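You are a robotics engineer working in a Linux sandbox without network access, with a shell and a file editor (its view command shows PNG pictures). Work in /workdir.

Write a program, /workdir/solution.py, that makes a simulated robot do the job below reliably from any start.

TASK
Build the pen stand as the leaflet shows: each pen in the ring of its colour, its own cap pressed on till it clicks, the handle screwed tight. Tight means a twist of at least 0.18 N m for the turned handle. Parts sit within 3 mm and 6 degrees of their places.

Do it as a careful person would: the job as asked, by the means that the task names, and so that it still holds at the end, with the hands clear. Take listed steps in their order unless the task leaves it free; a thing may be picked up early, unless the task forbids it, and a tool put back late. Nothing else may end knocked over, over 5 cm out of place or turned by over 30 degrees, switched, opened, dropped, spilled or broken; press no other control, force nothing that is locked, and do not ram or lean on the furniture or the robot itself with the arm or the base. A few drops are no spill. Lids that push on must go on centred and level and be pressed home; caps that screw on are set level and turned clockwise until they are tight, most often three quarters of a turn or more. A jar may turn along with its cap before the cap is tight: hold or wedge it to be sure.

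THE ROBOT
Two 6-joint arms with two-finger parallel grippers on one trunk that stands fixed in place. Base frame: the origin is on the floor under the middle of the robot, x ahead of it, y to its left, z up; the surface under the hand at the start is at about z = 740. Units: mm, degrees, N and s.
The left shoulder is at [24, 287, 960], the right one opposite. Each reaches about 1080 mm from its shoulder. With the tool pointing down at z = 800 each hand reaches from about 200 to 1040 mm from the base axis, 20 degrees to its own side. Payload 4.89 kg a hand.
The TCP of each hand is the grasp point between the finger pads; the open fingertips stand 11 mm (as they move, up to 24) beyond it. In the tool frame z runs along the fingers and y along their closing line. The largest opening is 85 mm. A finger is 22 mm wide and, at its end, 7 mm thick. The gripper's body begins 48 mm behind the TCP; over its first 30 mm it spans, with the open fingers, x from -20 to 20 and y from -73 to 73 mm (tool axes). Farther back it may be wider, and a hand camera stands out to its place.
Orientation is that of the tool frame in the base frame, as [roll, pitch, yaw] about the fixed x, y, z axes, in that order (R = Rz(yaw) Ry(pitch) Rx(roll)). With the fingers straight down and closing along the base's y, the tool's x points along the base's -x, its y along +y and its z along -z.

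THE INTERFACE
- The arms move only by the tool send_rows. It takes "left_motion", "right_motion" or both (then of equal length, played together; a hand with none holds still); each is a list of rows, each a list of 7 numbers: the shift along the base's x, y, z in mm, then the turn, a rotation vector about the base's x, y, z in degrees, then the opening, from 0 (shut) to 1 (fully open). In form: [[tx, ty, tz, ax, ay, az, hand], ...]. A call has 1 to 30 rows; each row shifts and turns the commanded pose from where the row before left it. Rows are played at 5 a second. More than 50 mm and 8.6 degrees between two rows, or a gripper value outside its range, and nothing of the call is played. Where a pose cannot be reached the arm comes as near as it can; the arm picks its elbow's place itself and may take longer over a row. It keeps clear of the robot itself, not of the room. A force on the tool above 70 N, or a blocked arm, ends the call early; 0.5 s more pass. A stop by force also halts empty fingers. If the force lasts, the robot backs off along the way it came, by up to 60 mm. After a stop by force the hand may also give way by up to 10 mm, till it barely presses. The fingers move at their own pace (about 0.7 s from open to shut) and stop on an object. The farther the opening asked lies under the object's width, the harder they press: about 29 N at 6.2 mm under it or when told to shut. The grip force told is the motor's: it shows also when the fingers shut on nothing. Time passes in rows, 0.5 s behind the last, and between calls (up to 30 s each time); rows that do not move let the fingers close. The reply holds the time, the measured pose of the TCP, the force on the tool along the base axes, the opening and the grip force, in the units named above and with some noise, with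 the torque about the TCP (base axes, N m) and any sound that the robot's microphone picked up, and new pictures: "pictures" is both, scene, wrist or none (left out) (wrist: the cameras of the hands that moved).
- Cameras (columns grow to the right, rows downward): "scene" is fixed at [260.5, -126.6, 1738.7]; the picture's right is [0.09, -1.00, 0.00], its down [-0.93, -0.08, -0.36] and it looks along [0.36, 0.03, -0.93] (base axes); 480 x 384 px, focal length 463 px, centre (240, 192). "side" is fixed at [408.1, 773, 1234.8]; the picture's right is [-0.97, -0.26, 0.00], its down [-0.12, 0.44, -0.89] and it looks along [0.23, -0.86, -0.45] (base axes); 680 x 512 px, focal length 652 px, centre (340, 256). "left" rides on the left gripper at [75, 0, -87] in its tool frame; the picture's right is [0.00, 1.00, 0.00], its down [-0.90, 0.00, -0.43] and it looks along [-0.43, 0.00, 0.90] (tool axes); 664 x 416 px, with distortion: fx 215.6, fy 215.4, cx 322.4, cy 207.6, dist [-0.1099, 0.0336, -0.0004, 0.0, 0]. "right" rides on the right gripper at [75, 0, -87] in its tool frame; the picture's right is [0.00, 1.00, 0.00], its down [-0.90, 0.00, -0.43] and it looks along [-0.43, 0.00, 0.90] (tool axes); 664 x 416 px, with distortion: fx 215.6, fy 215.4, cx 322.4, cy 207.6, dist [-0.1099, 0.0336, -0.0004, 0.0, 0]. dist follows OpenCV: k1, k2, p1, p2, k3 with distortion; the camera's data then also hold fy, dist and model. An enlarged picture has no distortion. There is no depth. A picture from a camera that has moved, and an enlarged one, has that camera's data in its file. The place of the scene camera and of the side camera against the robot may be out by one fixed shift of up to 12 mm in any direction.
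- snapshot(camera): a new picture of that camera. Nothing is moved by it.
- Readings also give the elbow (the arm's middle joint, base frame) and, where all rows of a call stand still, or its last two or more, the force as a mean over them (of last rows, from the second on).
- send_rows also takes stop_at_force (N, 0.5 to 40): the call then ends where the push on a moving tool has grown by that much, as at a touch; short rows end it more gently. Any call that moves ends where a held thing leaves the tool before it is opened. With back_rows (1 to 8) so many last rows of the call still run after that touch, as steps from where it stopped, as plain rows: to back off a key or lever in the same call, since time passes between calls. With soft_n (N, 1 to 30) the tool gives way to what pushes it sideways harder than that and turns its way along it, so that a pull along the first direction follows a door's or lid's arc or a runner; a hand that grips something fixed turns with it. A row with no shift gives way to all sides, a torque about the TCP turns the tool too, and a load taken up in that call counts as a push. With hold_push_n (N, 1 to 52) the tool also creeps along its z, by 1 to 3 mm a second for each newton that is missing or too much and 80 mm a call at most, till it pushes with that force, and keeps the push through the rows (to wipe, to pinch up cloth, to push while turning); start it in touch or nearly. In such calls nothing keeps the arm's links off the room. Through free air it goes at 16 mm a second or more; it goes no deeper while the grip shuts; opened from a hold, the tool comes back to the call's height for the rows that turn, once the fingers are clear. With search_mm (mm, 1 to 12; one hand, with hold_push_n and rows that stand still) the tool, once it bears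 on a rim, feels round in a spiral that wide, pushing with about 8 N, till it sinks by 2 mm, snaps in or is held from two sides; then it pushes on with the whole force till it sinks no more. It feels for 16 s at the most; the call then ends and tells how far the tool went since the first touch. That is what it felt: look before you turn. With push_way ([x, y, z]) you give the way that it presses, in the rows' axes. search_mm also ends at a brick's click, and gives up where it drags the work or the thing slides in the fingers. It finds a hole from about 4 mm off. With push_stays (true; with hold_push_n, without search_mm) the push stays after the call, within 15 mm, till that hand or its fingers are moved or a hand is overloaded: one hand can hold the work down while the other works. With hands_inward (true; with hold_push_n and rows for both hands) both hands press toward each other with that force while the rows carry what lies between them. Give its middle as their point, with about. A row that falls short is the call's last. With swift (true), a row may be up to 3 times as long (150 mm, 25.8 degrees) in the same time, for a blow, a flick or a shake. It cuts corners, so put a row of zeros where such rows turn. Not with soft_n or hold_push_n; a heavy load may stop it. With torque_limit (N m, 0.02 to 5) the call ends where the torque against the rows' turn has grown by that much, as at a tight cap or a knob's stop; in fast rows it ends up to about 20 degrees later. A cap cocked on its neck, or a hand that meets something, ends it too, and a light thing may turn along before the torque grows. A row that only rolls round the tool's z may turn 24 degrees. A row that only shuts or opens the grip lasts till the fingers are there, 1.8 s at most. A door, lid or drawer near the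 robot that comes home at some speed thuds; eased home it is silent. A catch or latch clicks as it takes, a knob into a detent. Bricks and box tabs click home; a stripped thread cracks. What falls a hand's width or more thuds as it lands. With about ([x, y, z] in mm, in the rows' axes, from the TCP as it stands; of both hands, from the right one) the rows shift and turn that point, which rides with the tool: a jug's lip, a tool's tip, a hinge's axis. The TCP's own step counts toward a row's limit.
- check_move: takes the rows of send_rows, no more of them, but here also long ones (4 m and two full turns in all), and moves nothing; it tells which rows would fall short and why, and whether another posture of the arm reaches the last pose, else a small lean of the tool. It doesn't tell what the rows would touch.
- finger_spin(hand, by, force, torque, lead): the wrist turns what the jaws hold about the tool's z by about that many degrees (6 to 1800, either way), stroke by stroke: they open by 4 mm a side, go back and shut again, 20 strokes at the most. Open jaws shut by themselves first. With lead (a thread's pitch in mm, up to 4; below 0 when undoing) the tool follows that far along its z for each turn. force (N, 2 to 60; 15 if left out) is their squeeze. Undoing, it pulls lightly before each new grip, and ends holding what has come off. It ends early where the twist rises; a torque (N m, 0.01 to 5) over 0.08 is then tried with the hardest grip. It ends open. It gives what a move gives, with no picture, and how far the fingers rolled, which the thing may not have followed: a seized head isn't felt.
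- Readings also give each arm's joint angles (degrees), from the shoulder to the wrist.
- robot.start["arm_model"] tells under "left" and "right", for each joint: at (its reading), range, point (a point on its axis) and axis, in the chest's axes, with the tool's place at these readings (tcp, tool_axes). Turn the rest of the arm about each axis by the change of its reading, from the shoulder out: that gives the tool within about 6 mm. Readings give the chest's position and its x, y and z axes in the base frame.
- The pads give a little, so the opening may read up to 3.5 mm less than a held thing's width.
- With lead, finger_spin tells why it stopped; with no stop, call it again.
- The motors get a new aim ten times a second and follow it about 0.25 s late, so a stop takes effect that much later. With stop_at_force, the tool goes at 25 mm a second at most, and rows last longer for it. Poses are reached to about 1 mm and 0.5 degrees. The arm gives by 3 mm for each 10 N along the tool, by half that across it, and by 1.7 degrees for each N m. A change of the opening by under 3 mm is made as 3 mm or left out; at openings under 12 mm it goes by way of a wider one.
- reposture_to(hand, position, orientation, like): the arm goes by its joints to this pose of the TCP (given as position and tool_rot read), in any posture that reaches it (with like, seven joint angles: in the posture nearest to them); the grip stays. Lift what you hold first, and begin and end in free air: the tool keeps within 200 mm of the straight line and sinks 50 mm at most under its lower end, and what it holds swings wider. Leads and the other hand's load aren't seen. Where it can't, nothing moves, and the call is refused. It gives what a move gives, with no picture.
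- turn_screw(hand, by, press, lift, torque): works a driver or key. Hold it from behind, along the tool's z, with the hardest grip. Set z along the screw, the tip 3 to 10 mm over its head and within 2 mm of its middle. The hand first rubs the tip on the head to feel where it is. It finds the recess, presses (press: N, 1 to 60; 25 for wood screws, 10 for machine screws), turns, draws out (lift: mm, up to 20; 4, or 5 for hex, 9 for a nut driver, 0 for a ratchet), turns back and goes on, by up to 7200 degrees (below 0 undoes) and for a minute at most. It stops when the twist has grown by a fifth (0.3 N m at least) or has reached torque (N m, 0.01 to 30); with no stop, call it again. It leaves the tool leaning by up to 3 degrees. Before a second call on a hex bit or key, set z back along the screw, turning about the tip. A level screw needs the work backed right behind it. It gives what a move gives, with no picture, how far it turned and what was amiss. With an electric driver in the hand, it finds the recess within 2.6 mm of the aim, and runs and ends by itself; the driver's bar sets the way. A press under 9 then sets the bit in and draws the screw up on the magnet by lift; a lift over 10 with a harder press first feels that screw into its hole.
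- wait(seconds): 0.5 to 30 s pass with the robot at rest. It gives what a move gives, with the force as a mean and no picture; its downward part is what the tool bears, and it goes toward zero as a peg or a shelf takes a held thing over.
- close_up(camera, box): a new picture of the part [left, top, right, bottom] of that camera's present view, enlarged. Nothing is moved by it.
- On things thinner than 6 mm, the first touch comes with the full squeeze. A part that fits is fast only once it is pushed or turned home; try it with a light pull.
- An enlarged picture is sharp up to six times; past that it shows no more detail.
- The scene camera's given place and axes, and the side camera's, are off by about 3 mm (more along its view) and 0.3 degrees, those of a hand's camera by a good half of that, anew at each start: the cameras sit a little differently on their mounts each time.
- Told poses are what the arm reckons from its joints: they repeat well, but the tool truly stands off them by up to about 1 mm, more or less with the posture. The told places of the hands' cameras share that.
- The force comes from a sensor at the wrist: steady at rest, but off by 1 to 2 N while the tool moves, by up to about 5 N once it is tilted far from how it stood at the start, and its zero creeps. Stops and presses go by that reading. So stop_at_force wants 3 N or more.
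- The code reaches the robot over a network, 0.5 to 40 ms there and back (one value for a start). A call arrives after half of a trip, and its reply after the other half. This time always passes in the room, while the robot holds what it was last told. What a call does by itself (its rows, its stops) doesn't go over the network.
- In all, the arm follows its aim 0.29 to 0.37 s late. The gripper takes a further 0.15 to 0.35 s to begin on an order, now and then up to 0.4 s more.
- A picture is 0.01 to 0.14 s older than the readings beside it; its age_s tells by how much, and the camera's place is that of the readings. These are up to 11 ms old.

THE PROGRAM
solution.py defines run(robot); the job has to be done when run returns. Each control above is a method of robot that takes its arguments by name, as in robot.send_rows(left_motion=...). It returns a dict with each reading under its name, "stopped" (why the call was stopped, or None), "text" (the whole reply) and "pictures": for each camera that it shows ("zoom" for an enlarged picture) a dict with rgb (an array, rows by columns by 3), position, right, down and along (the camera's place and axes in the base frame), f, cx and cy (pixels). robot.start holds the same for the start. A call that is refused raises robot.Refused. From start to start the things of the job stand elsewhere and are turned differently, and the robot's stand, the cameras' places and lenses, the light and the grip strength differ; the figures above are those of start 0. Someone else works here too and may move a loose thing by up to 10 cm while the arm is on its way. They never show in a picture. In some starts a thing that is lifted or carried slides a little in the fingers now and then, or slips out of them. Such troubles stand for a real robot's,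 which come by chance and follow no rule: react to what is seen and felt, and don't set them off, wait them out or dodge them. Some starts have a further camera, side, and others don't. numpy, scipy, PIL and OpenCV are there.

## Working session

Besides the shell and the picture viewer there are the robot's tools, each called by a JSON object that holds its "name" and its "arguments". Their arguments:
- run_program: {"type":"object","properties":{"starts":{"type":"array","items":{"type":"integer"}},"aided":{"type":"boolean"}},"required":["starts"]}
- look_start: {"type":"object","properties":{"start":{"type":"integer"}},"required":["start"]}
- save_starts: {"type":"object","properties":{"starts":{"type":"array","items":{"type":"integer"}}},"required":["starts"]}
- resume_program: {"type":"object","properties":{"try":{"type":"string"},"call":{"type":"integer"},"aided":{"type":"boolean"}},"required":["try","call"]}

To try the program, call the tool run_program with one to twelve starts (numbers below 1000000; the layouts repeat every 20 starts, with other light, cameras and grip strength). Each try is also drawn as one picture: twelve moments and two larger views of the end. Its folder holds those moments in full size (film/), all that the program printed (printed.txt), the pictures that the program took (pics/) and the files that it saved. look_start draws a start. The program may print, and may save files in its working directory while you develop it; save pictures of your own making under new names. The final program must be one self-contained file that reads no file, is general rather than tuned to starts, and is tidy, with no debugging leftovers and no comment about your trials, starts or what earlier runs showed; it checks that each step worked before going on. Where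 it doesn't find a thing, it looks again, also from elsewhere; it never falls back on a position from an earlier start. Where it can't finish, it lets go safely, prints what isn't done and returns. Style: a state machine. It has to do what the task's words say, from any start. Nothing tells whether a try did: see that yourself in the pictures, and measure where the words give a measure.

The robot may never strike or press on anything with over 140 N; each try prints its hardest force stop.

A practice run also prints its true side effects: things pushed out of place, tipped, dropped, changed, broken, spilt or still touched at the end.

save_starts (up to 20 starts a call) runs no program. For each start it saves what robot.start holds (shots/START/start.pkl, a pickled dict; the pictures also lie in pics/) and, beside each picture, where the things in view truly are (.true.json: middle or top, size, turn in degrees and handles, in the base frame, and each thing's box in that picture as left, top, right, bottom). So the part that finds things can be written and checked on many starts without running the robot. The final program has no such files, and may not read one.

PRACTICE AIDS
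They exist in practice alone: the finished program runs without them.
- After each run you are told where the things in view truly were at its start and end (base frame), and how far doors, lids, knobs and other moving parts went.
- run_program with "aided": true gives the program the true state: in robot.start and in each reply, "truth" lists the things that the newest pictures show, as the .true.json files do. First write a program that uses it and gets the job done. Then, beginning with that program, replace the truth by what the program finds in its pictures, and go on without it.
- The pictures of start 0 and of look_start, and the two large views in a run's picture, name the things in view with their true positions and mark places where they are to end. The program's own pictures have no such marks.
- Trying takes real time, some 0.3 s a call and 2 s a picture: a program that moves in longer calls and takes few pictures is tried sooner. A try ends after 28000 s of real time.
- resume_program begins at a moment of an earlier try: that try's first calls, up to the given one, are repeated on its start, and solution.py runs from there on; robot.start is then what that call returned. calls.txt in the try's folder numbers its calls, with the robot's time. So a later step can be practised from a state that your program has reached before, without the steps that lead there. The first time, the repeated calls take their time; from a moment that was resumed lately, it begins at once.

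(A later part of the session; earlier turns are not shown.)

View /workdir/v/scenes0.png

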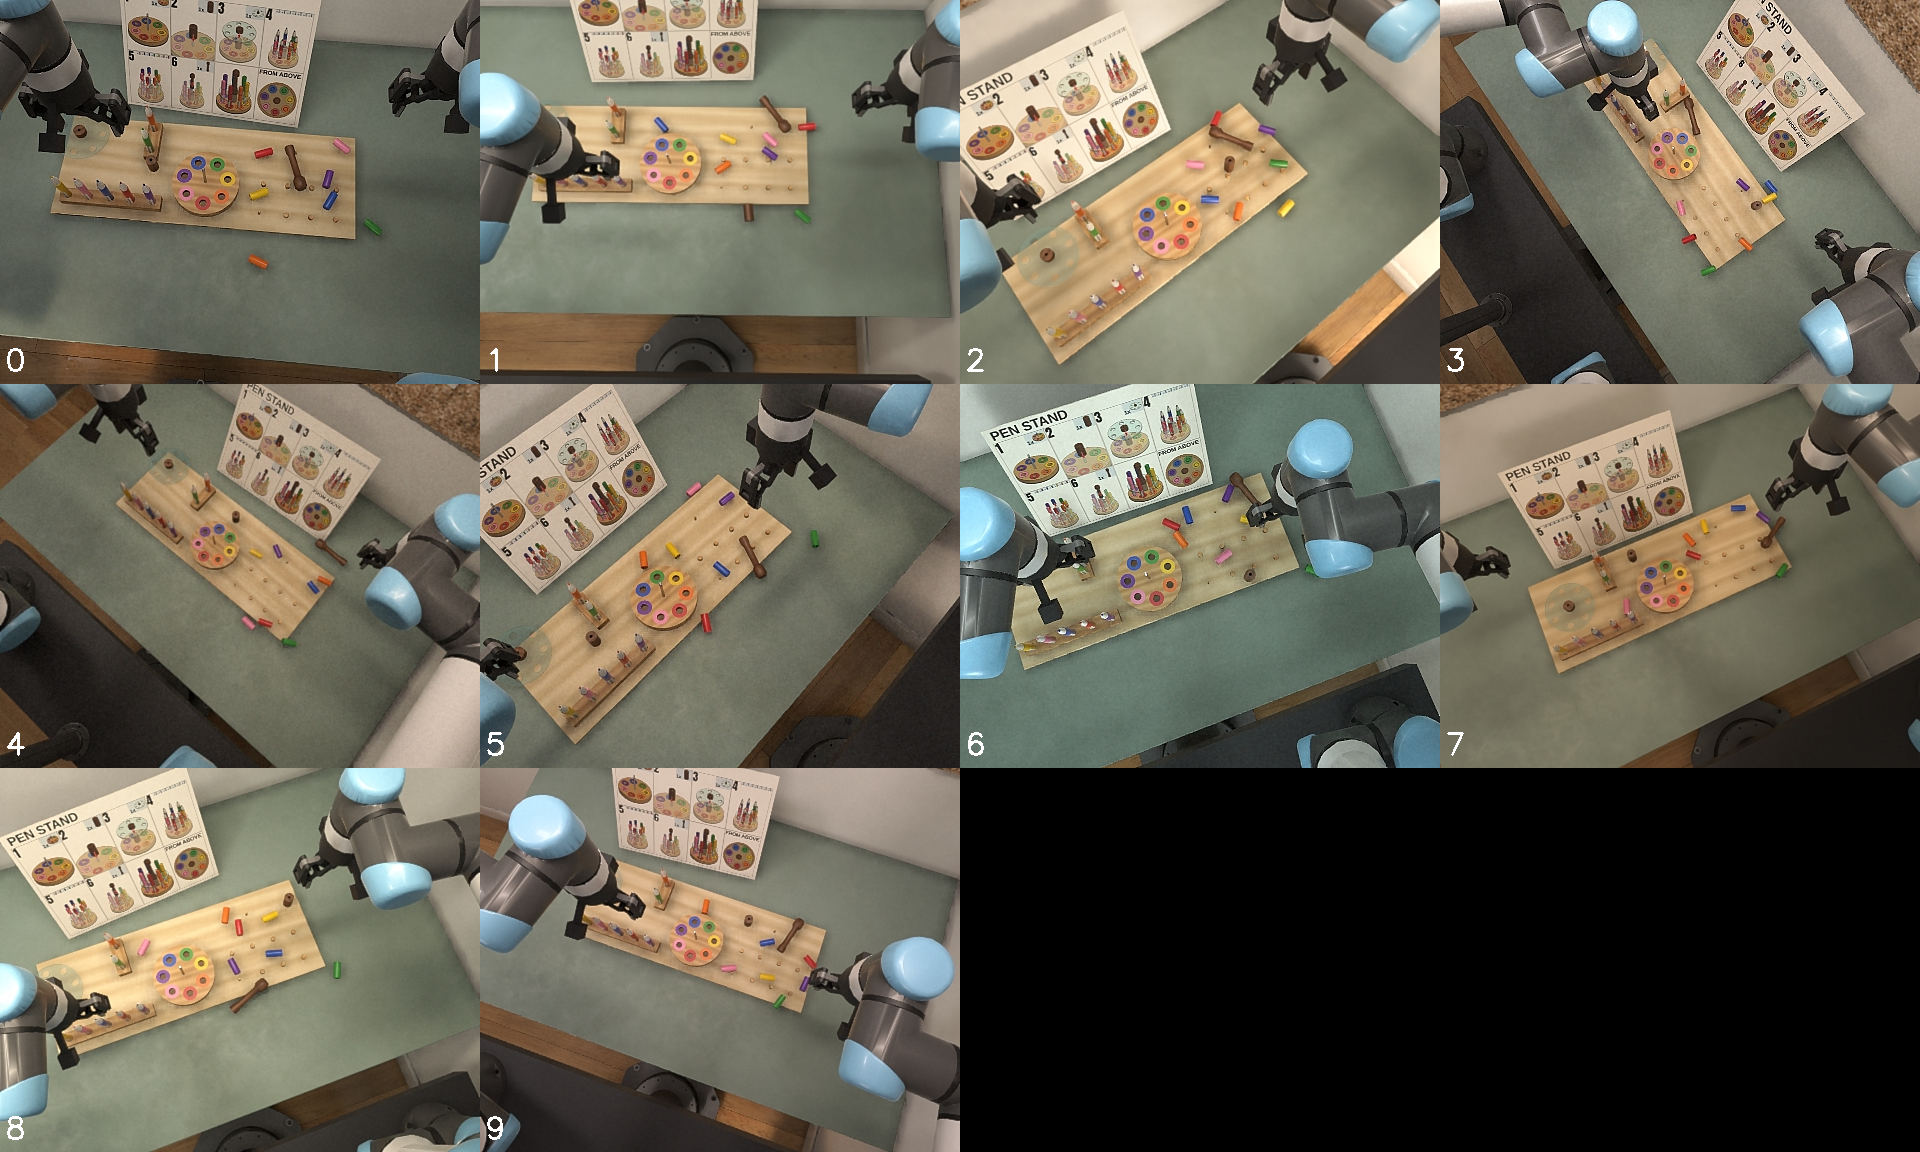

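View /workdir/v/scenes1.png

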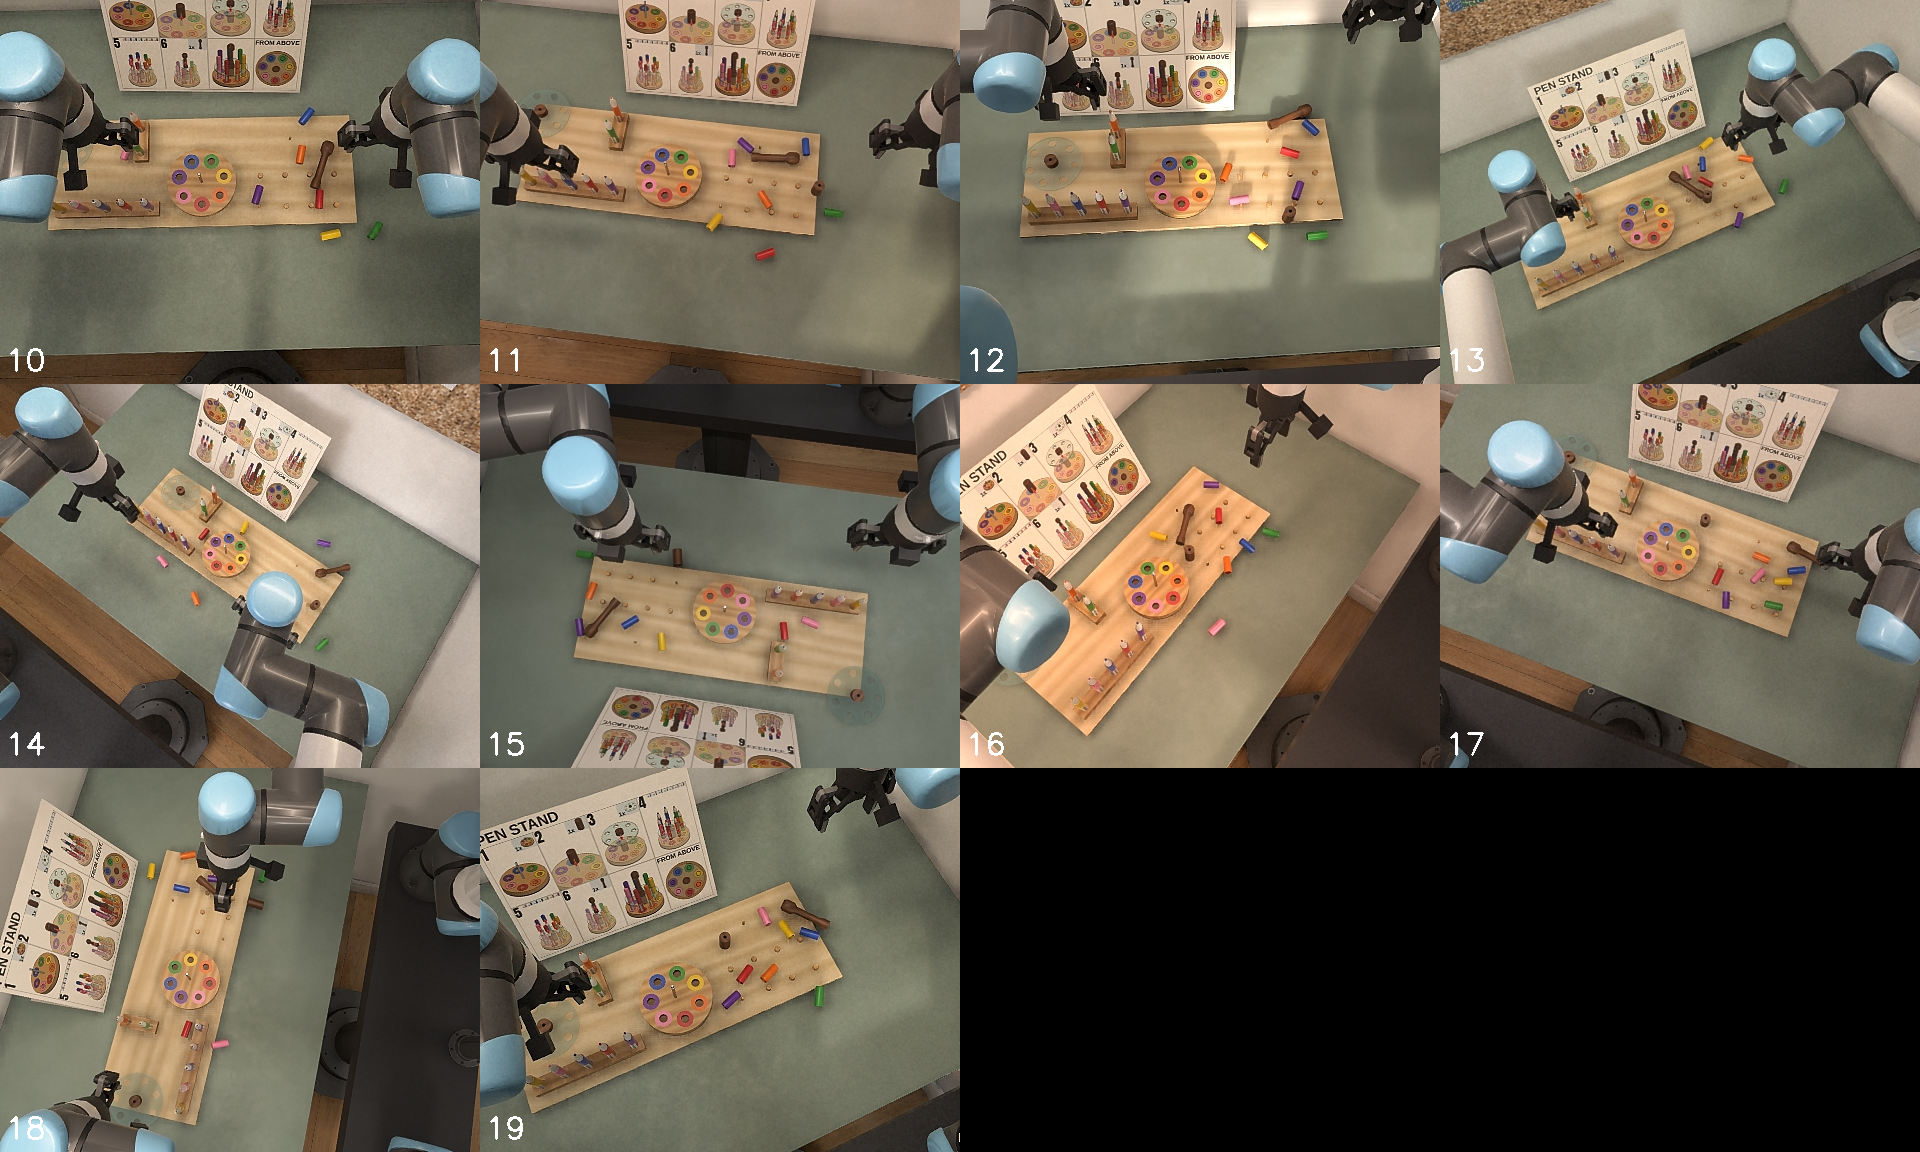

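```bash
cd /workdir; python3 -c "
import json,glob
for s in range(20):
    T={}
    for f in glob.glob(f'shots/{s}/pics/*.true.json'):
        for t in json.load(open(f))['things']: T[t['name']]=t
    print('--',s)
    for n in sorted(T):
        t=T[n]
        if 'paint' in n and n.split()[0] not in('yellow','orange','purple'): continue
        print('  ',n,[int(x) for x in t['centre']],int(t['yaw']),t['tilt'],t['foot_top_z'], t['size'] if s==0 or 'pen' not in n else '', {k:v for k,v in t.items() if k not in ('name','centre','yaw','tilt','foot_top_z','size','box')} or '')
" | head -150
```

```text
-- 0
   blue pen cap [636, -301, 759] -117 90 [751.0, 768.0] [18.0, 17.0, 41.0] 
   clear guide disc [756, 290, 761] 4 0 [751.0, 772.0] [132.0, 132.0, 21.0] 
   green pen cap [587, -398, 748] -38 90 [740.0, 757.0] [18.0, 17.0, 41.0] 
   orange paint pen [775, 115, 812] -90 0 [751.0, 873.0] [16.0, 16.0, 122.0] 
   orange pen cap [487, -151, 748] 157 90 [736.0, 761.0] [18.0, 17.0, 41.0] 
   pink pen cap [775, -326, 759] -38 90 [751.0, 768.0] [18.0, 17.0, 41.0] 
   purple paint pen [595, 92, 812] -90 0 [751.0, 873.0] [16.0, 16.0, 122.0] 
   purple pen cap [688, -295, 759] -103 90 [751.0, 768.0] [18.0, 17.0, 41.0] 
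   red pen cap [741, -145, 759] 22 90 [751.0, 768.0] [18.0, 17.0, 41.0] 
   wooden sleeve [686, 106, 771] 100 0 [751.0, 791.0] [24.0, 23.0, 40.0] 
   yellow paint pen [595, 280, 812] -90 0 [751.0, 873.0] [16.0, 16.0, 122.0] 
   yellow pen cap [638, -141, 759] 27 90 [751.0, 768.0] [18.0, 17.0, 41.0] 
-- 1
   blue pen cap [752, 57, 759] -49 90 [751.0, 768.0]  
   clear guide disc [749, 355, 761] -122 0 [751.0, 772.0] [132.0, 132.0, 21.0] 
   green pen cap [526, -294, 748] -39 90 [740.0, 757.0]  
   orange paint pen [775, 165, 812] -90 0 [751.0, 873.0]  
   orange pen cap [644, -99, 759] 35 90 [751.0, 768.0]  
   pink pen cap [716, -216, 759] 134 90 [751.0, 768.0]  
   purple paint pen [595, 142, 812] -90 0 [751.0, 873.0]  
   purple pen cap [680, -215, 759] -36 90 [751.0, 768.0]  
   red pen cap [751, -308, 759] -174 90 [751.0, 768.0]  
   wooden sleeve [532, -162, 751] 95 90 [740.0, 763.0] [24.0, 23.0, 40.0] 
   yellow paint pen [595, 330, 812] -90 0 [751.0, 873.0]  
   yellow pen cap [717, -111, 759] -23 90 [751.0, 768.0]  
-- 2
   blue pen cap [593, -84, 759] -40 90 [751.0, 768.0]  
   clear guide disc [706, 272, 761] -3 0 [751.0, 772.0] [132.0, 132.0, 21.0] 
   green pen cap [564, -268, 759] -45 90 [751.0, 768.0]  
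   orange paint pen [725, 165, 812] -90 0 [751.0, 873.0]  
   orange pen cap [531, -116, 759] 38 90 [751.0, 768.0]  
   pink pen cap [683, -112, 759] 136 90 [751.0, 768.0]  
   purple paint pen [545, 142, 812] -90 0 [751.0, 873.0]  
   purple pen cap [649, -307, 759] 122 90 [751.0, 768.0]  
   red pen cap [749, -229, 759] 30 90 [751.0, 768.0]  
   wooden sleeve [630, -171, 771] 160 0 [751.0, 791.0] [24.0, 23.0, 40.0] 
   yellow paint pen [545, 330, 812] -90 0 [751.0, 873.0]  
   yellow pen cap [472, -210, 748] 9 90 [740.0, 757.0]  
-- 3
   blue pen cap [728, -159, 748] 4 90 [737.0, 760.0]  
   clear guide disc [652, 374, 761] 160 0 [751.0, 772.0] [132.0, 132.0, 21.0] 
   green pen cap [439, -249, 755] 81 72 [740.0, 769.0]  
   orange paint pen [675, 215, 812] -90 0 [751.0, 873.0]  
   orange pen cap [568, -248, 759] -168 90 [751.0, 768.0]  
   pink pen cap [477, -59, 759] 161 90 [751.0, 768.0]  
   purple paint pen [495, 192, 812] -90 0 [751.0, 873.0]  
   purple pen cap [662, -107, 759] 12 90 [751.0, 768.0]  
   red pen cap [446, -144, 756] -100 114 [739.0, 773.0]  
   wooden sleeve [655, -177, 771] -119 0 [751.0, 791.0] [24.0, 23.0, 40.0] 
   yellow paint pen [495, 380, 812] -90 0 [751.0, 873.0]  
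   yellow pen cap [700, -183, 759] -96 90 [751.0, 768.0]  
-- 4
   blue pen cap [637, -227, 759] -14 90 [751.0, 768.0]  
   clear guide disc [665, 379, 761] 1 0 [751.0, 772.0] [132.0, 132.0, 21.0] 
   green pen cap [465, -270, 756] -158 68 [739.0, 773.0]  
   orange paint pen [675, 215, 812] -90 0 [751.0, 873.0]  
   orange pen cap [674, -240, 759] 12 90 [751.0, 768.0]  
   pink pen cap [435, -146, 748] 175 90 [737.0, 760.0]  
   purple paint pen [495, 192, 812] -90 0 [751.0, 873.0]  
   purple pen cap [658, -77, 759] -30 90 [751.0, 768.0]  
   red pen cap [465, -184, 759] -160 90 [751.0, 768.0]  
   wooden sleeve [659, 89, 771] 85 0 [751.0, 791.0] [24.0, 23.0, 40.0] 
   yellow paint pen [495, 380, 812] -90 0 [751.0, 873.0]  
   yellow pen cap [611, -32, 759] 9 90 [751.0, 768.0]  
-- 5
   blue pen cap [606, -63, 759] -89 90 [751.0, 768.0]  
   clear guide disc [782, 384, 761] -81 0 [751.0, 772.0] [132.0, 132.0, 21.0] 
   green pen cap [502, -283, 748] 45 90 [740.0, 757.0]  
   orange paint pen [775, 215, 812] -90 0 [751.0, 873.0]  
   orange pen cap [757, 46, 759] 54 90 [751.0, 768.0]  
   pink pen cap [818, -181, 748] -178 90 [740.0, 757.0]  
   purple paint pen [595, 192, 812] -90 0 [751.0, 873.0]  
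   purple pen cap [732, -214, 759] 177 90 [751.0, 768.0]  
   red pen cap [542, 56, 755] 61 71 [739.0, 771.0]  
   wooden sleeve [689, 253, 771] -37 0 [751.0, 791.0] [24.0, 23.0, 40.0] 
   yellow paint pen [595, 380, 812] -90 0 [751.0, 873.0]  
   yellow pen cap [725, -19, 759] 80 90 [751.0, 768.0]  
-- 6
   blue pen cap [664, -205, 759] 87 90 [751.0, 768.0]  
   clear guide disc [707, 244, 761] -150 10 [736.0, 787.0] [132.0, 132.0, 21.0] 
   green pen cap [434, -438, 748] -46 90 [740.0, 757.0]  
   orange paint pen [675, 65, 812] -90 0 [751.0, 873.0]  
   orange pen cap [613, -169, 759] -73 90 [751.0, 768.0]  
   pink pen cap [540, -249, 759] 19 90 [751.0, 768.0]  
   purple paint pen [495, 42, 812] -90 0 [751.0, 873.0]  
   purple pen cap [680, -315, 759] 46 90 [751.0, 768.0]  
   red pen cap [656, -161, 759] 134 90 [751.0, 768.0]  
   wooden sleeve [475, -288, 771] -175 0 [751.0, 791.0] [24.0, 23.0, 40.0] 
   yellow paint pen [495, 230, 812] -90 0 [751.0, 873.0]  
   yellow pen cap [600, -337, 759] -36 90 [751.0, 768.0]  
-- 7
   blue pen cap [724, -204, 759] -23 90 [751.0, 768.0]  
   clear guide disc [654, 333, 761] 98 0 [751.0, 772.0] [132.0, 132.0, 21.0] 
   green pen cap [507, -225, 759] 29 90 [751.0, 768.0]  
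   orange paint pen [725, 215, 812] -90 0 [751.0, 873.0]  
   orange pen cap [694, -35, 759] 104 90 [751.0, 768.0]  
   pink pen cap [590, 196, 759] 71 90 [751.0, 768.0]  
   purple paint pen [545, 192, 812] -90 0 [751.0, 873.0]  
   purple pen cap [669, -255, 759] 113 90 [751.0, 768.0]  
   red pen cap [648, -26, 759] 134 90 [751.0, 768.0]  
   wooden sleeve [712, 129, 771] -25 0 [751.0, 791.0] [24.0, 23.0, 40.0] 
   yellow paint pen [545, 380, 812] -90 0 [751.0, 873.0]  
   yellow pen cap [712, -91, 759] 81 90 [751.0, 768.0]  
-- 8
   blue pen cap [578, -248, 759] 164 90 [751.0, 768.0]  
   clear guide disc [673, 288, 761] 106 0 [751.0, 772.0] [132.0, 132.0, 21.0] 
   green pen cap [486, -383, 748] -113 90 [740.0, 757.0]  
   orange paint pen [725, 115, 812] -90 0 [751.0, 873.0]  
   orange pen cap [714, -168, 759] 64 90 [751.0, 768.0]  
   pink pen cap [703, 53, 759] 45 90 [751.0, 768.0]  
   purple paint pen [545, 92, 812] -90 0 [751.0, 873.0]  
   purple pen cap [580, -143, 759] -83 90 [751.0, 768.0]  
   red pen cap [671, -189, 759] -102 90 [751.0, 768.0]  
   wooden sleeve [694, -331, 771] 84 0 [751.0, 791.0] [24.0, 23.0, 40.0] 
   yellow paint pen [545, 280, 812] -90 0 [751.0, 873.0]  
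   yellow pen cap [672, -273, 759] 7 90 [751.0, 768.0]  
-- 9
   blue pen cap [661, -160, 759] -149 90 [751.0, 768.0]  
   clear guide disc [675, 361, 761] 142 0 [751.0, 772.0] [132.0, 132.0, 21.0] 
   green pen cap [513, -243, 759] -109 90 [751.0, 768.0]  
   orange paint pen [725, 165, 812] -90 0 [751.0, 873.0]  
   orange pen cap [703, 40, 759] 99 90 [751.0, 768.0]  
   pink pen cap [555, -82, 759] 25 90 [751.0, 768.0]  
   purple paint pen [545, 142, 812] -90 0 [751.0, 873.0]  
   purple pen cap [583, -295, 759] -96 90 [751.0, 768.0]  
   red pen cap [648, -291, 759] -32 90 [751.0, 768.0]  
   wooden sleeve [700, -90, 771] -174 0 [751.0, 791.0] [24.0, 23.0, 40.0] 
   yellow paint pen [545, 330, 812] -90 0 [751.0, 873.0]  
   yellow pen cap [567, -191, 759] 10 90 [751.0, 768.0]  
-- 10
   blue pen cap [800, -159, 759] -129 90 [751.0, 768.0]  
   clear guide disc [749, 393, 761] -30 0 [751.0, 772.0] [132.0, 132.0, 21.0] 
   green pen cap [537, -299, 748] -126 90 [737.0, 760.0]  
   orange paint pen [775, 215, 812] -90 0 [751.0, 873.0]  
   orange pen cap [710, -142, 759] -102 90 [751.0, 768.0]  
   pink pen cap [728, 249, 759] -109 90 [751.0, 768.0]  
   purple paint pen [595, 192, 812] -90 0 [751.0, 873.0]  
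   purple pen cap [621, -42, 759] 72 90 [751.0, 768.0]  
   red pen cap [608, -178, 759] 85 90 [751.0, 768.0]  
   wooden sleeve [740, -241, 771] 52 0 [751.0, 791.0] [24.0, 23.0, 40.0] 
   yellow paint pen [595, 380, 812] -90 0 [751.0, 873.0]  
   yellow pen cap [530, -199, 748] 11 90 [736.0, 761.0]  
-- 11
   blue pen cap [763, -226, 759] 97 90 [751.0, 768.0]  
   clear guide disc [777, 409, 761] 171 0 [751.0, 772.0] [132.0, 132.0, 21.0] 
   green pen cap [613, -300, 748] -2 90 [740.0, 757.0]  
   orange paint pen [775, 215, 812] -90 0 [751.0, 873.0]  
   orange pen cap [622, -143, 759] -54 90 [751.0, 768.0]  
   pink pen cap [714, -58, 759] 93 90 [751.0, 768.0]  
```

{"name": "look_start", "arguments": {"start": 1}}

```text
t: 0.0
left_position: [543.2, 137.9, 1099.7]
left_tool_rot: [180.0, 0.1, -180.0]
left_force: [0.0, 0.0, 0.0]
left_torque: [0.0, 0.0, 0.0]
left_grip_width: 85.1
left_finger_force: 0.0
left_joint angles: [16.4, 7.2, 0.0, 88.7, 95.9, 90.0, 16.4]
left_elbow: [109.0, 397.9, 1381.9]
right_position: [679.3, -393.5, 1051.2]
right_tool_rot: [180.0, 0.0, -179.9]
right_force: [0.0, 0.0, 0.0]
right_torque: [0.0, 0.0, 0.0]
right_grip_width: 85.1
right_finger_force: 0.1
right_joint angles: [-10.1, 16.5, 0.0, 84.5, 100.9, 90.0, -10.1]
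right_elbow: [180.0, -433.9, 1367.9]
chest position: [-0.0, -0.0, 960.1]
chest axes: [[1.0, 0.0, 0.0], [0.0, 1.0, 0.0], [0.0, 0.0, 1.0]]
pictures: runs/002_start1/pics/000_scene.png, runs/002_start1/pics/000_right.png, runs/002_start1/pics/000_left.png, runs/002_start1/pics/000_side.png
```

```bash
cd /workdir; cat > solution.py <<'EOF'
import numpy as np, os, sys, pickle
from scipy.spatial.transform import Rotation as Rot
def run(robot):
    print(os.getcwd(), os.listdir('.'), sys.version)
    try: print(os.listdir('/workdir'))
    except Exception as e: print(e)
    print([m for m in dir(robot) if not m.startswith('__')])
    print(robot.start.keys())
    print(robot.start.get('truth'))
    r=robot.close_up(camera='scene', box=[120,0,320,130])
    print(r['text']); print({k:(v if k!='rgb' else v.shape) for k,v in r['pictures']['zoom'].items()})
    robot.close_up(camera='side', box=[0,70,270,360])
    robot.close_up(camera='side', box=[250,180,400,320])
    robot.close_up(camera='side', box=[80,350,230,470])
    robot.close_up(camera='right', box=[340,80,500,220])
    robot.close_up(camera='right', box=[390,125,450,200])
EOF
```

```text
(no output)
```

{"name": "run_program", "arguments": {"starts": [0], "aided": true}}

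```text
start 0: the program ran to its end; ended at 0 s after 6 calls; force stops 0; side effects: none; picture: runs/003_start0/film.png
truly, at the start (base frame, mm): wooden sleeve middle [686.0, 106.0, 771.0], turned 100.0 degrees; clear guide disc middle [756.0, 290.0, 761.0], turned 4.0 degrees; red paint pen middle [595.0, 139.0, 812.0], turned -90.0 degrees; orange paint pen middle [775.0, 115.0, 812.0], turned -90.0 degrees; yellow paint pen middle [595.0, 280.0, 812.0], turned -90.0 degrees; green paint pen middle [720.0, 115.0, 812.0], turned -90.0 degrees; blue paint pen middle [595.0, 186.0, 812.0], turned -90.0 degrees; purple paint pen middle [595.0, 92.0, 812.0], turned -90.0 degrees; pink paint pen middle [595.0, 233.0, 812.0], turned -90.0 degrees; red pen cap middle [741.0, -145.0, 759.0], turned 22.0 degrees; orange pen cap middle [487.0, -151.0, 748.0], turned 157.0 degrees; yellow pen cap middle [638.0, -141.0, 759.0], turned 27.0 degrees; green pen cap middle [587.0, -398.0, 748.0], turned -38.0 degrees; blue pen cap middle [636.0, -301.0, 759.0], turned -117.0 degrees; purple pen cap middle [688.0, -295.0, 759.0], turned -103.0 degrees; pink pen cap middle [775.0, -326.0, 759.0], turned -38.0 degrees
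truly, at the end (base frame, mm): wooden sleeve middle [686.0, 106.0, 771.0], turned 100.0 degrees; clear guide disc middle [756.0, 290.0, 761.0], turned 4.0 degrees; red paint pen middle [595.0, 139.0, 812.0], turned -90.0 degrees; orange paint pen middle [775.0, 115.0, 812.0], turned -90.0 degrees; yellow paint pen middle [595.0, 280.0, 812.0], turned -90.0 degrees; green paint pen middle [720.0, 115.0, 812.0], turned -90.0 degrees; blue paint pen middle [595.0, 186.0, 812.0], turned -90.0 degrees; purple paint pen middle [595.0, 92.0, 812.0], turned -90.0 degrees; pink paint pen middle [595.0, 233.0, 812.0], turned -90.0 degrees; red pen cap middle [741.0, -145.0, 759.0], turned 22.0 degrees; orange pen cap middle [487.0, -151.0, 748.0], turned 157.0 degrees; yellow pen cap middle [638.0, -141.0, 759.0], turned 27.0 degrees; green pen cap middle [587.0, -398.0, 748.0], turned -38.0 degrees; blue pen cap middle [636.0, -301.0, 759.0], turned -117.0 degrees; purple pen cap middle [688.0, -295.0, 759.0], turned -103.0 degrees; pink pen cap middle [775.0, -326.0, 759.0], turned -38.0 degrees
[751.0, 791.0]}, {'name': 'clear guide disc', 'centre': [756.0, 290.0, 761.0], 'size': [132.0, 132.0, 21.0], 'yaw': 4.0, 'tilt': 0, 'foot_top_z': [751.0, 772.0]}, {'name': 'red paint pen', 'centre': [595.0, 139.0, 812.0], 'size': [16.0, 16.0, 122.0], 'yaw': -90.0, 'tilt': 0, 'foot_top_z': [751.0, 873.0]}, {'name': 'orange paint pen', 'centre': [775.0, 115.0, 812.0], 'size': [16.0, 16.0, 122.0], 'yaw': -90.0, 'tilt': 0, 'foot_top_z': [751.0, 873.0]}, {'name': 'yellow paint pen', 'centre': [595.0, 280.0, 812.0], 'size': [16.0, 16.0, 122.0], 'yaw': -90.0, 'tilt': 0, 'foot_top_z': [751.0, 873.0]}, {'name': 'green paint pen', 'centre': [720.0, 115.0, 812.0], 'size': [16.0, 16.0, 122.0],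 'yaw': -90.0, 'tilt': 0, 'foot_top_z': [751.0, 873.0]}, {'name': 'blue paint pen', 'centre': [595.0, 186.0, 812.0], 'size': [16.0, 16.0, 122.0], 'yaw': -90.0, 'tilt': 0, 'foot_top_z': [751.0, 873.0]}, {'name': 'purple paint pen', 'centre': [595.0, 92.0, 812.0], 'size': [16.0, 16.0, 122.0], 'yaw': -90.0, 'tilt': 0, 'foot_top_z': [751.0, 873.0]}, {'name': 'pink paint pen', 'centre': [595.0, 233.0, 812.0], 'size': [16.0, 16.0, 122.0], 'yaw': -90.0, 'tilt': 0, 'foot_top_z': [751.0, 873.0]}, {'name': 'red pen cap', 'centre': [741.0, -145.0, 759.0], 'size': [18.0, 17.0, 41.0], 'yaw': 22.0, 'tilt': 90, 'foot_top_z': [751.0, 768.0]}, {'name': 'orange pen cap', 'centre': [487.0, -151.0, 748.0], 'size': [18.0, 17.0, 41.0], 'yaw': 157.0, 'tilt': 90, 'foot_top_z': [736.0, 761.0]}, {'name': 'yellow pen cap', 'centre': [638.0, -141.0, 759.0], 'size': [18.0, 17.0, 41.0], 'yaw': 27.0, 'tilt': 90, 'foot_top_z': [751.0, 768.0]}, {'name': 'green pen cap', 'centre': [587.0, -398.0, 748.0], 'size': [18.0, 17.0, 41.0], 'yaw': -38.0, 'tilt': 90, 'foot_top_z': [740.0, 757.0]}, {'name': 'blue pen cap', 'centre': [636.0, -301.0, 759.0], 'size': [18.0, 17.0, 41.0], 'yaw': -117.0, 'tilt': 90, 'foot_top_z': [751.0, 768.0]}, {'name': 'purple pen cap', 'centre': [688.0, -295.0, 759.0], 'size': [18.0, 17.0, 41.0], 'yaw': -103.0, 'tilt': 90, 'foot_top_z': [751.0, 768.0]}, {'name': 'pink pen cap', 'centre': [775.0, -326.0, 759.0], 'size': [18.0, 17.0, 41.0], 'yaw': -38.0, 'tilt': 90, 'foot_top_z': [751.0, 768.0]}]
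2.40 times; it has an f, cx and cy of its own
{'position': array([ 260.5, -126.6, 1738.7]), 'right': array([ 0.0861, -0.9963,  0.    ]), 'down': array([-0.9282, -0.0802, -0.3633]), 'along': array([ 0.3619,  0.0313, -0.9317]), 'f': 1112.0, 'cx': 288.0, 'cy': 460.8, 'age_s': 0.054, 'rgb': (384, 480, 3)}
```

```bash
cd /workdir; ls -R runs/003_start0; head -c 1500 runs/003_start0/printed.txt; cat runs/003_start0/calls.txt; python3 -c "
import cv2,glob,numpy as np
fs=sorted(f for f in glob.glob('runs/003_start0/pics/*zoom*.png'))
print(fs)
ims=[cv2.imread(f) for f in fs]
print([i.shape for i in ims])
ims=[cv2.resize(i,(680,512)) for i in ims]
cv2.imwrite('v/a.png',np.vstack([np.hstack(ims[:3]),np.hstack(ims[3:6])]))
"
```

```text
runs/003_start0:
calls.txt
film
film.png
pics
printed.txt
solution.py

runs/003_start0/film:
00_0s.png
01_0s.png
02_0s.png
03_0s.png
04_0s.png
05_0s.png
06_0s.png
07_0s.png
08_0s.png
09_0s.png
10_0s.png
11_0s.png

runs/003_start0/pics:
000_left.json
000_left.png
000_right.json
000_right.png
000_scene.json
000_scene.png
000_side.json
000_side.png
001_zoom.json
001_zoom.png
002_zoom.json
002_zoom.png
003_zoom.json
003_zoom.png
004_zoom.json
004_zoom.png
005_zoom.json
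005_zoom.png
006_zoom.json
006_zoom.png
/workdir/runs/003_start0 ['.link', 'solution.py', 'printed.txt', 'pics'] 3.13.15 (main, Aug  5 2026, 12:25:43) [GCC 15.3.0]
['shots', 'solution.py', 'v', 'pics', 'start0', 'runs']
['Refused', '_answer', '_n', 'start']
dict_keys(['stopped', 'text', 't', 'left_position', 'left_tool_rot', 'left_force', 'left_torque', 'left_grip_width', 'left_finger_force', 'left_joint angles', 'left_elbow', 'right_position', 'right_tool_rot', 'right_force', 'right_torque', 'right_grip_width', 'right_finger_force', 'right_joint angles', 'right_elbow', 'chest position', 'chest axes', 'truth', 'pictures', 'arm_model'])
[{'name': 'wooden sleeve', 'centre': [686.0, 106.0, 771.0], 'size': [24.0, 23.0, 40.0], 'yaw': 100.0, 'tilt': 0, 'foot_top_z': [751.0, 791.0]}, {'name': 'clear guide disc', 'centre': [756.0, 290.0, 761.0], 'size': [132.0, 132.0, 21.0], 'yaw': 4.0, 'tilt': 0, 'foot_top_z': [751.0, 772.0]}, {'name': 'red paint pen', 'centre': [595.0, 139.0, 812.0], 'size': [16.0, 16.0, 122.0], 'yaw': -90.0, 'tilt': 0, 'foot_top_z': [751.0, 873.0]}, {'name': 'orange paint pen', 'centre': [775.0, 115.0, 812.0], 'size': [16.0, 16.0, 122.0], 'yaw': -90.0, 'tilt': 0, 'foot_top_z': [751.0, 873.0]}, {'name': 'yellow paint pen', 'centre': [595.0, 280.0, 812.0], 'size': [16.0, 16.0, 122.0], 'yaw': -90.0, 'tilt': 0, 'foot_top_z': [751.0, 873.0]}, {'name': 'green paint pen', 'centre': [720.0, 115.0, 812.0], 'size': [16.0, 16.0, 122.0], 'yaw': -90.0, 'tilt': 0, 'foot_top_z': [751.0, 873.0]}, {'name': 'blue paint p1 0.1 s close_up
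2 0.1 s close_up
3 0.2 s close_up
4 0.2 s close_up
5 0.3 s close_up
6 0.3 s close_up
['runs/003_start0/pics/001_zoom.png', 'runs/003_start0/pics/002_zoom.png', 'runs/003_start0/pics/003_zoom.png', 'runs/003_start0/pics/004_zoom.png', 'runs/003_start0/pics/005_zoom.png', 'runs/003_start0/pics/006_zoom.png']
[(384, 480, 3), (512, 680, 3), (512, 680, 3), (512, 680, 3), (415, 664, 3), (415, 664, 3)]
```

View /workdir/v/a.png

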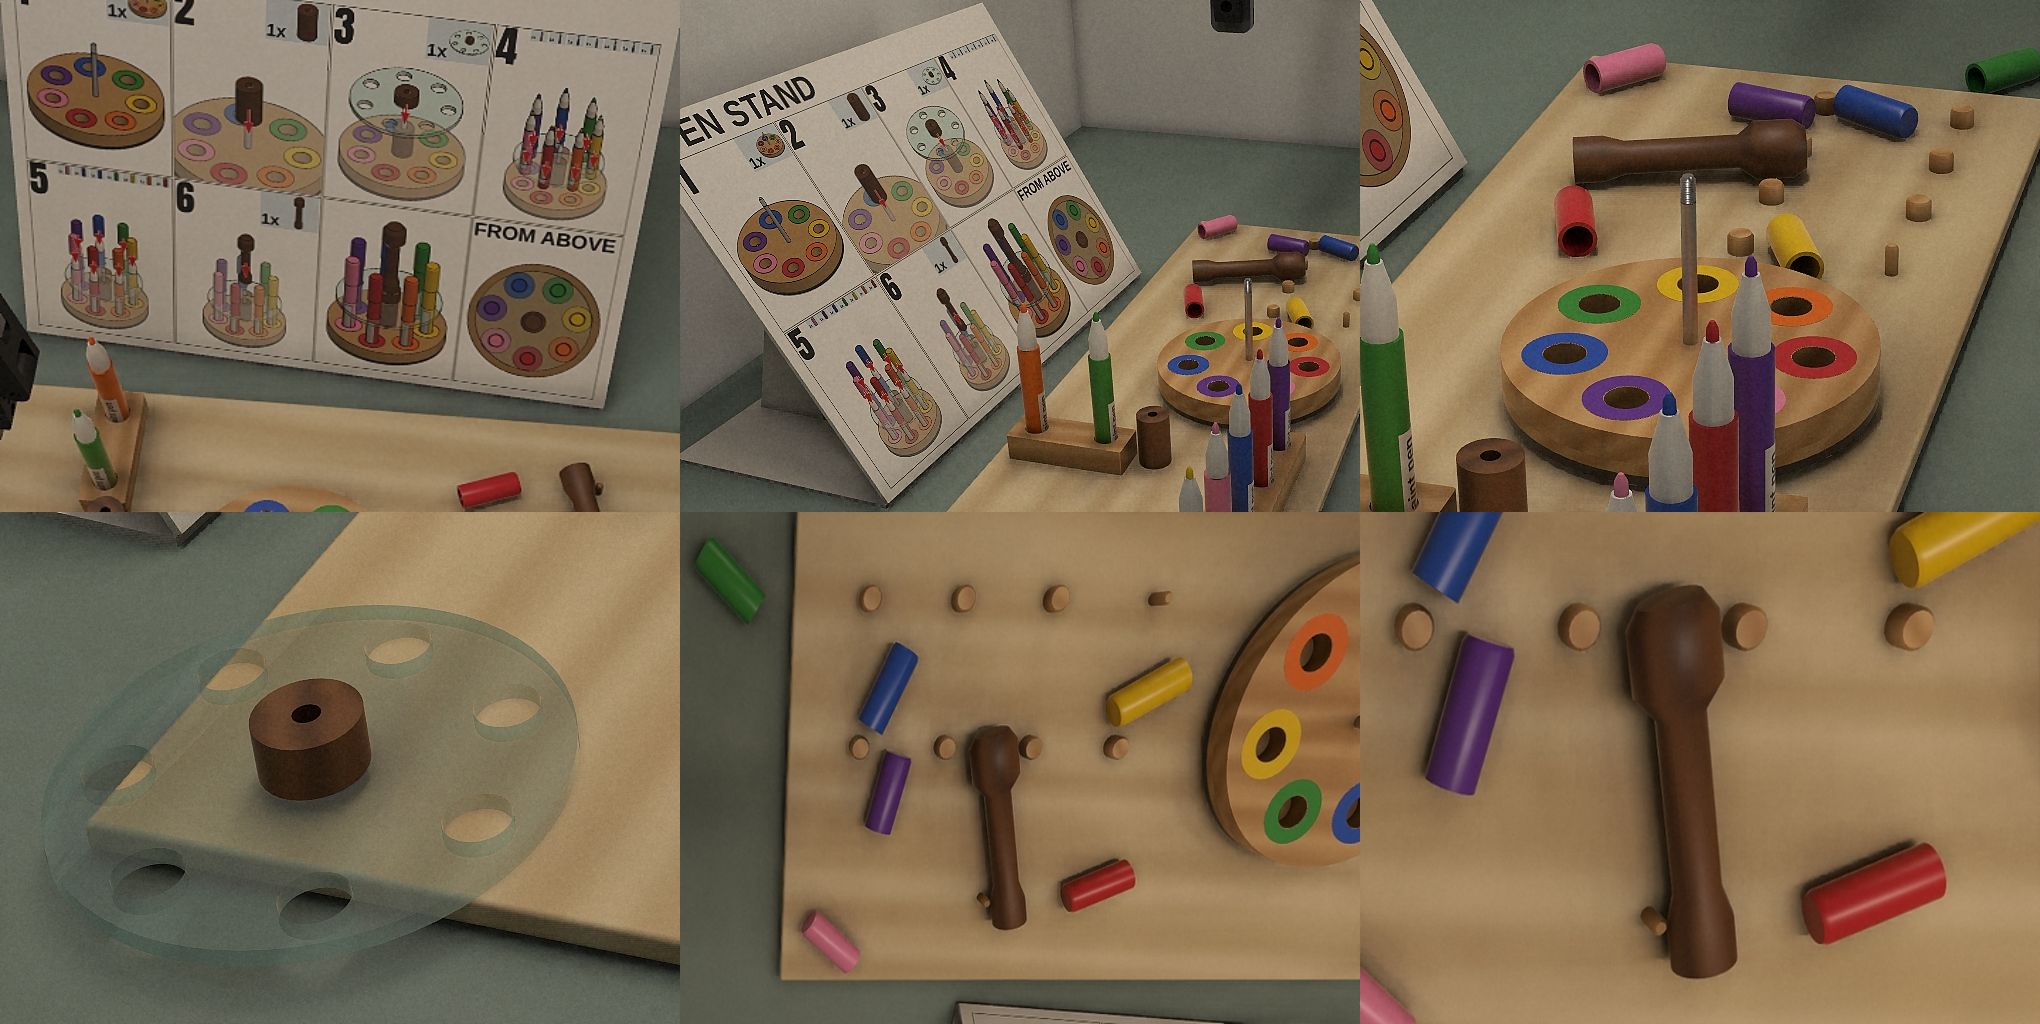

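```bash
cd /workdir; cat runs/003_start0/pics/00[2356]_zoom.json; mkdir -p dev; cat > dev/lib.py <<'EOF'
import numpy as np, cv2, pickle, time
from scipy.spatial.transform import Rotation as Rot
def unit(v):
    v=np.asarray(v,float); return v/np.linalg.norm(v)
def rotv(v): return Rot.from_rotvec(np.asarray(v,float),degrees=True).as_matrix()
def down(yaw=0.):  # yaw 0: start orientation
    return rotv([0,0,yaw])@np.diag([-1.,1,-1])
def frame(z,x):
    z=unit(z); x=unit(np.asarray(x,float)-z*np.dot(x,z)); return np.column_stack([x,np.cross(z,x),z])
class Rig:
    def __init__(s,robot):
        s.r=robot; s.last=dict(robot.start); s.open={'left':1.,'right':1.}; s.log=[]
    def call(s,name,**k):
        t=time.time()
        r=getattr(s.r,name)(**k); s.last.update({a:b for a,b in r.items() if a!='pictures'}); s.dt=time.time()-t
        return r
    def pose(s,h):
        return np.array(s.last[h+'_position'],float),Rot.from_euler('xyz',s.last[h+'_tool_rot'],degrees=True).as_matrix()
    def rows(s,h,p,R=None,op=None,step=45.,turn=8.,n=1):
        p0,R0=s.pose(h)
        if R is None: R=R0
        if op is not None: s.open[h]=op
        d=np.asarray(p,float)-p0; w=Rot.from_matrix(R@R0.T).as_rotvec(degrees=True)
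        n=max(n,int(np.ceil(np.linalg.norm(d)/step)),int(np.ceil(np.linalg.norm(w)/turn)))
        return [[*map(float,d/n),*map(float,w/n),s.open[h]] for _ in range(n)]
    def move(s,h,p,R=None,op=None,step=45.,turn=8.,n=1,still=0,**k):
        rows=s.rows(h,p,R,op,step,turn,n)+[[0,0,0,0,0,0,s.open[h]]]*still
        for i in range(0,len(rows),30):
            r=s.call('send_rows',**{h+'_motion':rows[i:i+30]},**k)
            if r['stopped']: print('STOP',r['stopped']); break
        return r
    def grip(s,h,op,n=1):
        s.open[h]=op
        return s.call('send_rows',**{h+'_motion':[[0,0,0,0,0,0,op]]*n})
    def show(s,h,tag=''):
        L=s.last; print(tag,'t',L['t'],L[h+'_position'],L[h+'_tool_rot'],'F',L[h+'_force'],'T',L[h+'_torque'],'w',L[h+'_grip_width'],L[h+'_finger_force'],'q',L[h+'_joint angles'],'dt %.1f'%s.dt)
    def snap(s,cam,box=None,tag=''):
        if box is None: r=s.call('snapshot',camera=cam); pic=r['pictures'][cam]
        else: r=s.call('close_up',camera=cam,box=[int(round(b)) for b in box]); pic=r['pictures']['zoom']
        s.log.append(dict(cam=cam,box=box,tag=tag,pic=pic,state={k:v for k,v in s.last.items() if k not in('pictures','text','arm_model')}))
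        return pic
    def zoom(s,cam,P,z,tag=''):
        if cam in('left','right'):
            p,R=s.pose(cam); st=s.r.start['pictures'][cam]
            c=dict(st); c['position']=p+R@[75,0,-87]; c['right']=R@[0,1,0]; c['down']=R@[-.903,0,-.43]; c['along']=R@[-.43,0,.903]
        else: c=s.r.start['pictures'][cam]
        u=Cam(c).project(np.array([P],float))[0]; H,W=c['rgb'].shape[:2]
        w,h=W/z/2,H/z/2
        u=np.clip(u,[w,h],[W-w,H-h])
        return s.snap(cam,[u[0]-w,u[1]-h,u[0]+w,u[1]+h],tag)
    def save(s): pickle.dump(s.log,open('log.pkl','wb'))
class Cam:
    def __init__(s,pic):
        s.rgb=pic.get('rgb'); s.p=np.array(pic['position'],float)
        s.R=Rot.from_matrix(np.column_stack([pic['right'],pic['down'],pic['along']])).as_matrix()
        s.K=np.array([[pic['f'],0,pic['cx']],[0,pic.get('fy',pic['f']),pic['cy']],[0,0,1.]])
        s.dist=np.array(pic.get('dist',np.zeros(5)),float)
    def project(s,P):
        q=(np.asarray(P,float)-s.p)@s.R; x=q[...,0]/q[...,2]; y=q[...,1]/q[...,2]
        k1,k2,p1,p2,k3=s.dist; r2=x*x+y*y; g=1+r2*(k1+r2*(k2+r2*k3))
        xd=x*g+2*p1*x*y+p2*(r2+2*x*x); yd=y*g+p1*(r2+2*y*y)+2*p2*x*y
        return np.stack([s.K[0,0]*xd+s.K[0,2],s.K[1,1]*yd+s.K[1,2]],-1)
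    def rays(s,uv):
        n=cv2.undistortPointsIter(np.asarray(uv,float).reshape(-1,1,2),s.K,s.dist,None,None,(3,30,1e-9)).reshape(-1,2)
        d=np.column_stack([n,np.ones(len(n))])@s.R.T
        return d/np.linalg.norm(d,axis=1,keepdims=True)
    def on(s,uv,z):
        d=s.rays(uv); return s.p+d*((z-s.p[2])/d[:,2])[:,None]
EOF
cat > dev/mont.py <<'EOF'
import sys,pickle,cv2,numpy as np
def mont(ims,cols,out,w=664,h=416,tags=None):
    o=[]
    for k,i in enumerate(ims):
        sc=min(w/i.shape[1],h/i.shape[0]); j=cv2.resize(i,None,fx=sc,fy=sc,interpolation=cv2.INTER_AREA)
        c=np.zeros((h,w,3),np.uint8); c[:j.shape[0],:j.shape[1]]=j[:h,:w]
        if tags: cv2.putText(c,str(tags[k]),(4,16),0,.5,(255,255,255),1)
        o.append(c)
    o+=[o[0]*0]*(-len(o)%cols)
    cv2.imwrite(out,np.vstack([np.hstack(o[i:i+cols]) for i in range(0,len(o),cols)])[:,:,::-1])
if __name__=='__main__':
    L=pickle.load(open(sys.argv[1]+'/log.pkl','rb'))
    idx=eval(sys.argv[2]) if len(sys.argv)>2 else range(len(L))
    cols=int(sys.argv[3]) if len(sys.argv)>3 else 3
    w=int(sys.argv[4]) if len(sys.argv)>4 else 664
    mont([L[i]['pic']['rgb'] for i in idx],cols,'/workdir/v/a.png',w,int(w*416/664),tags=[f"{i} {L[i]['tag']}" for i in idx])
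EOF
cat > solution.py <<'EOF'
import sys; sys.path.insert(0,'/workdir/dev')
from lib import *
def run(robot):
    g=Rig(robot); B=np.array([645,0,771.])
    g.move('left',[500,350,1050],down()); g.show('left')
    for yaw in (0,90,-90):
        R=down(yaw)
        cam=B+R@[40,0,-230]
        r=g.move('right',cam-R@[75,0,-87],R); g.show('right')
        if yaw==0: print(r['text'])
        g.snap('right',tag='full'); g.show('right')
        g.zoom('right',B,2.4,'base'); g.show('right')
    # low side views of the base, handle, sleeve
    R=rotv([0,0,60])@rotv([0,-45,0])@down()
    R=frame([0,1,-1],[0,-1,-1])
    g.move('right',[645,-200,960],down(90)); 
    g.move('right',[645,-110,850],R); g.show('right')
    g.snap('right',tag='side'); g.zoom('right',[645,0,800],3,'side'); g.zoom('right',[645,0,835],6,'rod'); g.zoom('right',[595,92,850],6,'pen'); g.zoom('right',[686,106,771],6,'sleeve')
    g.move('right',[645,-200,960],down(90)); 
    g.move('right',[700,-215,830],down(0)); g.show('right')
    g.zoom('right',[700,-215,760],2.4,'handle')
    g.move('right',[700,-215,830],down(90)); g.show('right')
    g.zoom('right',[700,-215,760],2.4,'handle')
    # gripper seen by the other hand
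    g.move('right',[550,-150,1000],frame([0,1,-1],[0,-1,-1])); 
    g.move('left',[550,120,950],down(0),op=0.25,still=3); g.show('left')
    g.zoom('right',[550,120,1020],1.6,'grip')
    g.move('left',[550,120,950],down(90),op=0.25); g.show('left')
    g.zoom('right',[550,120,1020],1.6,'grip')
    g.move('left',[756,290,850],down(0),op=1); g.zoom('left',[756,290,756],2.2,'disc')
    g.move('left',[756,290,850],down(90),op=1); g.zoom('left',[756,290,756],2.2,'disc')
    g.save()
EOF
```

```text
{"position": [408.1, 773.0, 1234.8], "right": [-0.9667, -0.256, 0.0], "down": [-0.1157, 0.4368, -0.8921], "along": [0.2284, -0.8624, -0.4518], "f": 1151.7, "cx": 600.3, "cy": 328.4, "age_s": 0.038}{"position": [408.1, 773.0, 1234.8], "right": [-0.9667, -0.256, 0.0], "down": [-0.1157, 0.4368, -0.8921], "along": [0.2284, -0.8624, -0.4518], "f": 2385.7, "cx": 394.9, "cy": 277.9, "age_s": 0.021}{"position": [614.1, -400.9, 1157.7], "right": [0.0007, 1.0, 0.001], "down": [0.9032, -0.001, 0.4292], "along": [0.4292, 0.0007, -0.9032], "f": 585.9, "cx": 44.5, "cy": 378.5, "age_s": 0.034}{"position": [614.1, -400.9, 1157.7], "right": [0.0006, 1.0, 0.001], "down": [0.9032, -0.001, 0.4292], "along": [0.4292, 0.0007, -0.9032], "f": 1128.6, "cx": -198.3, "cy": 455.0, "age_s": 0.027}
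```

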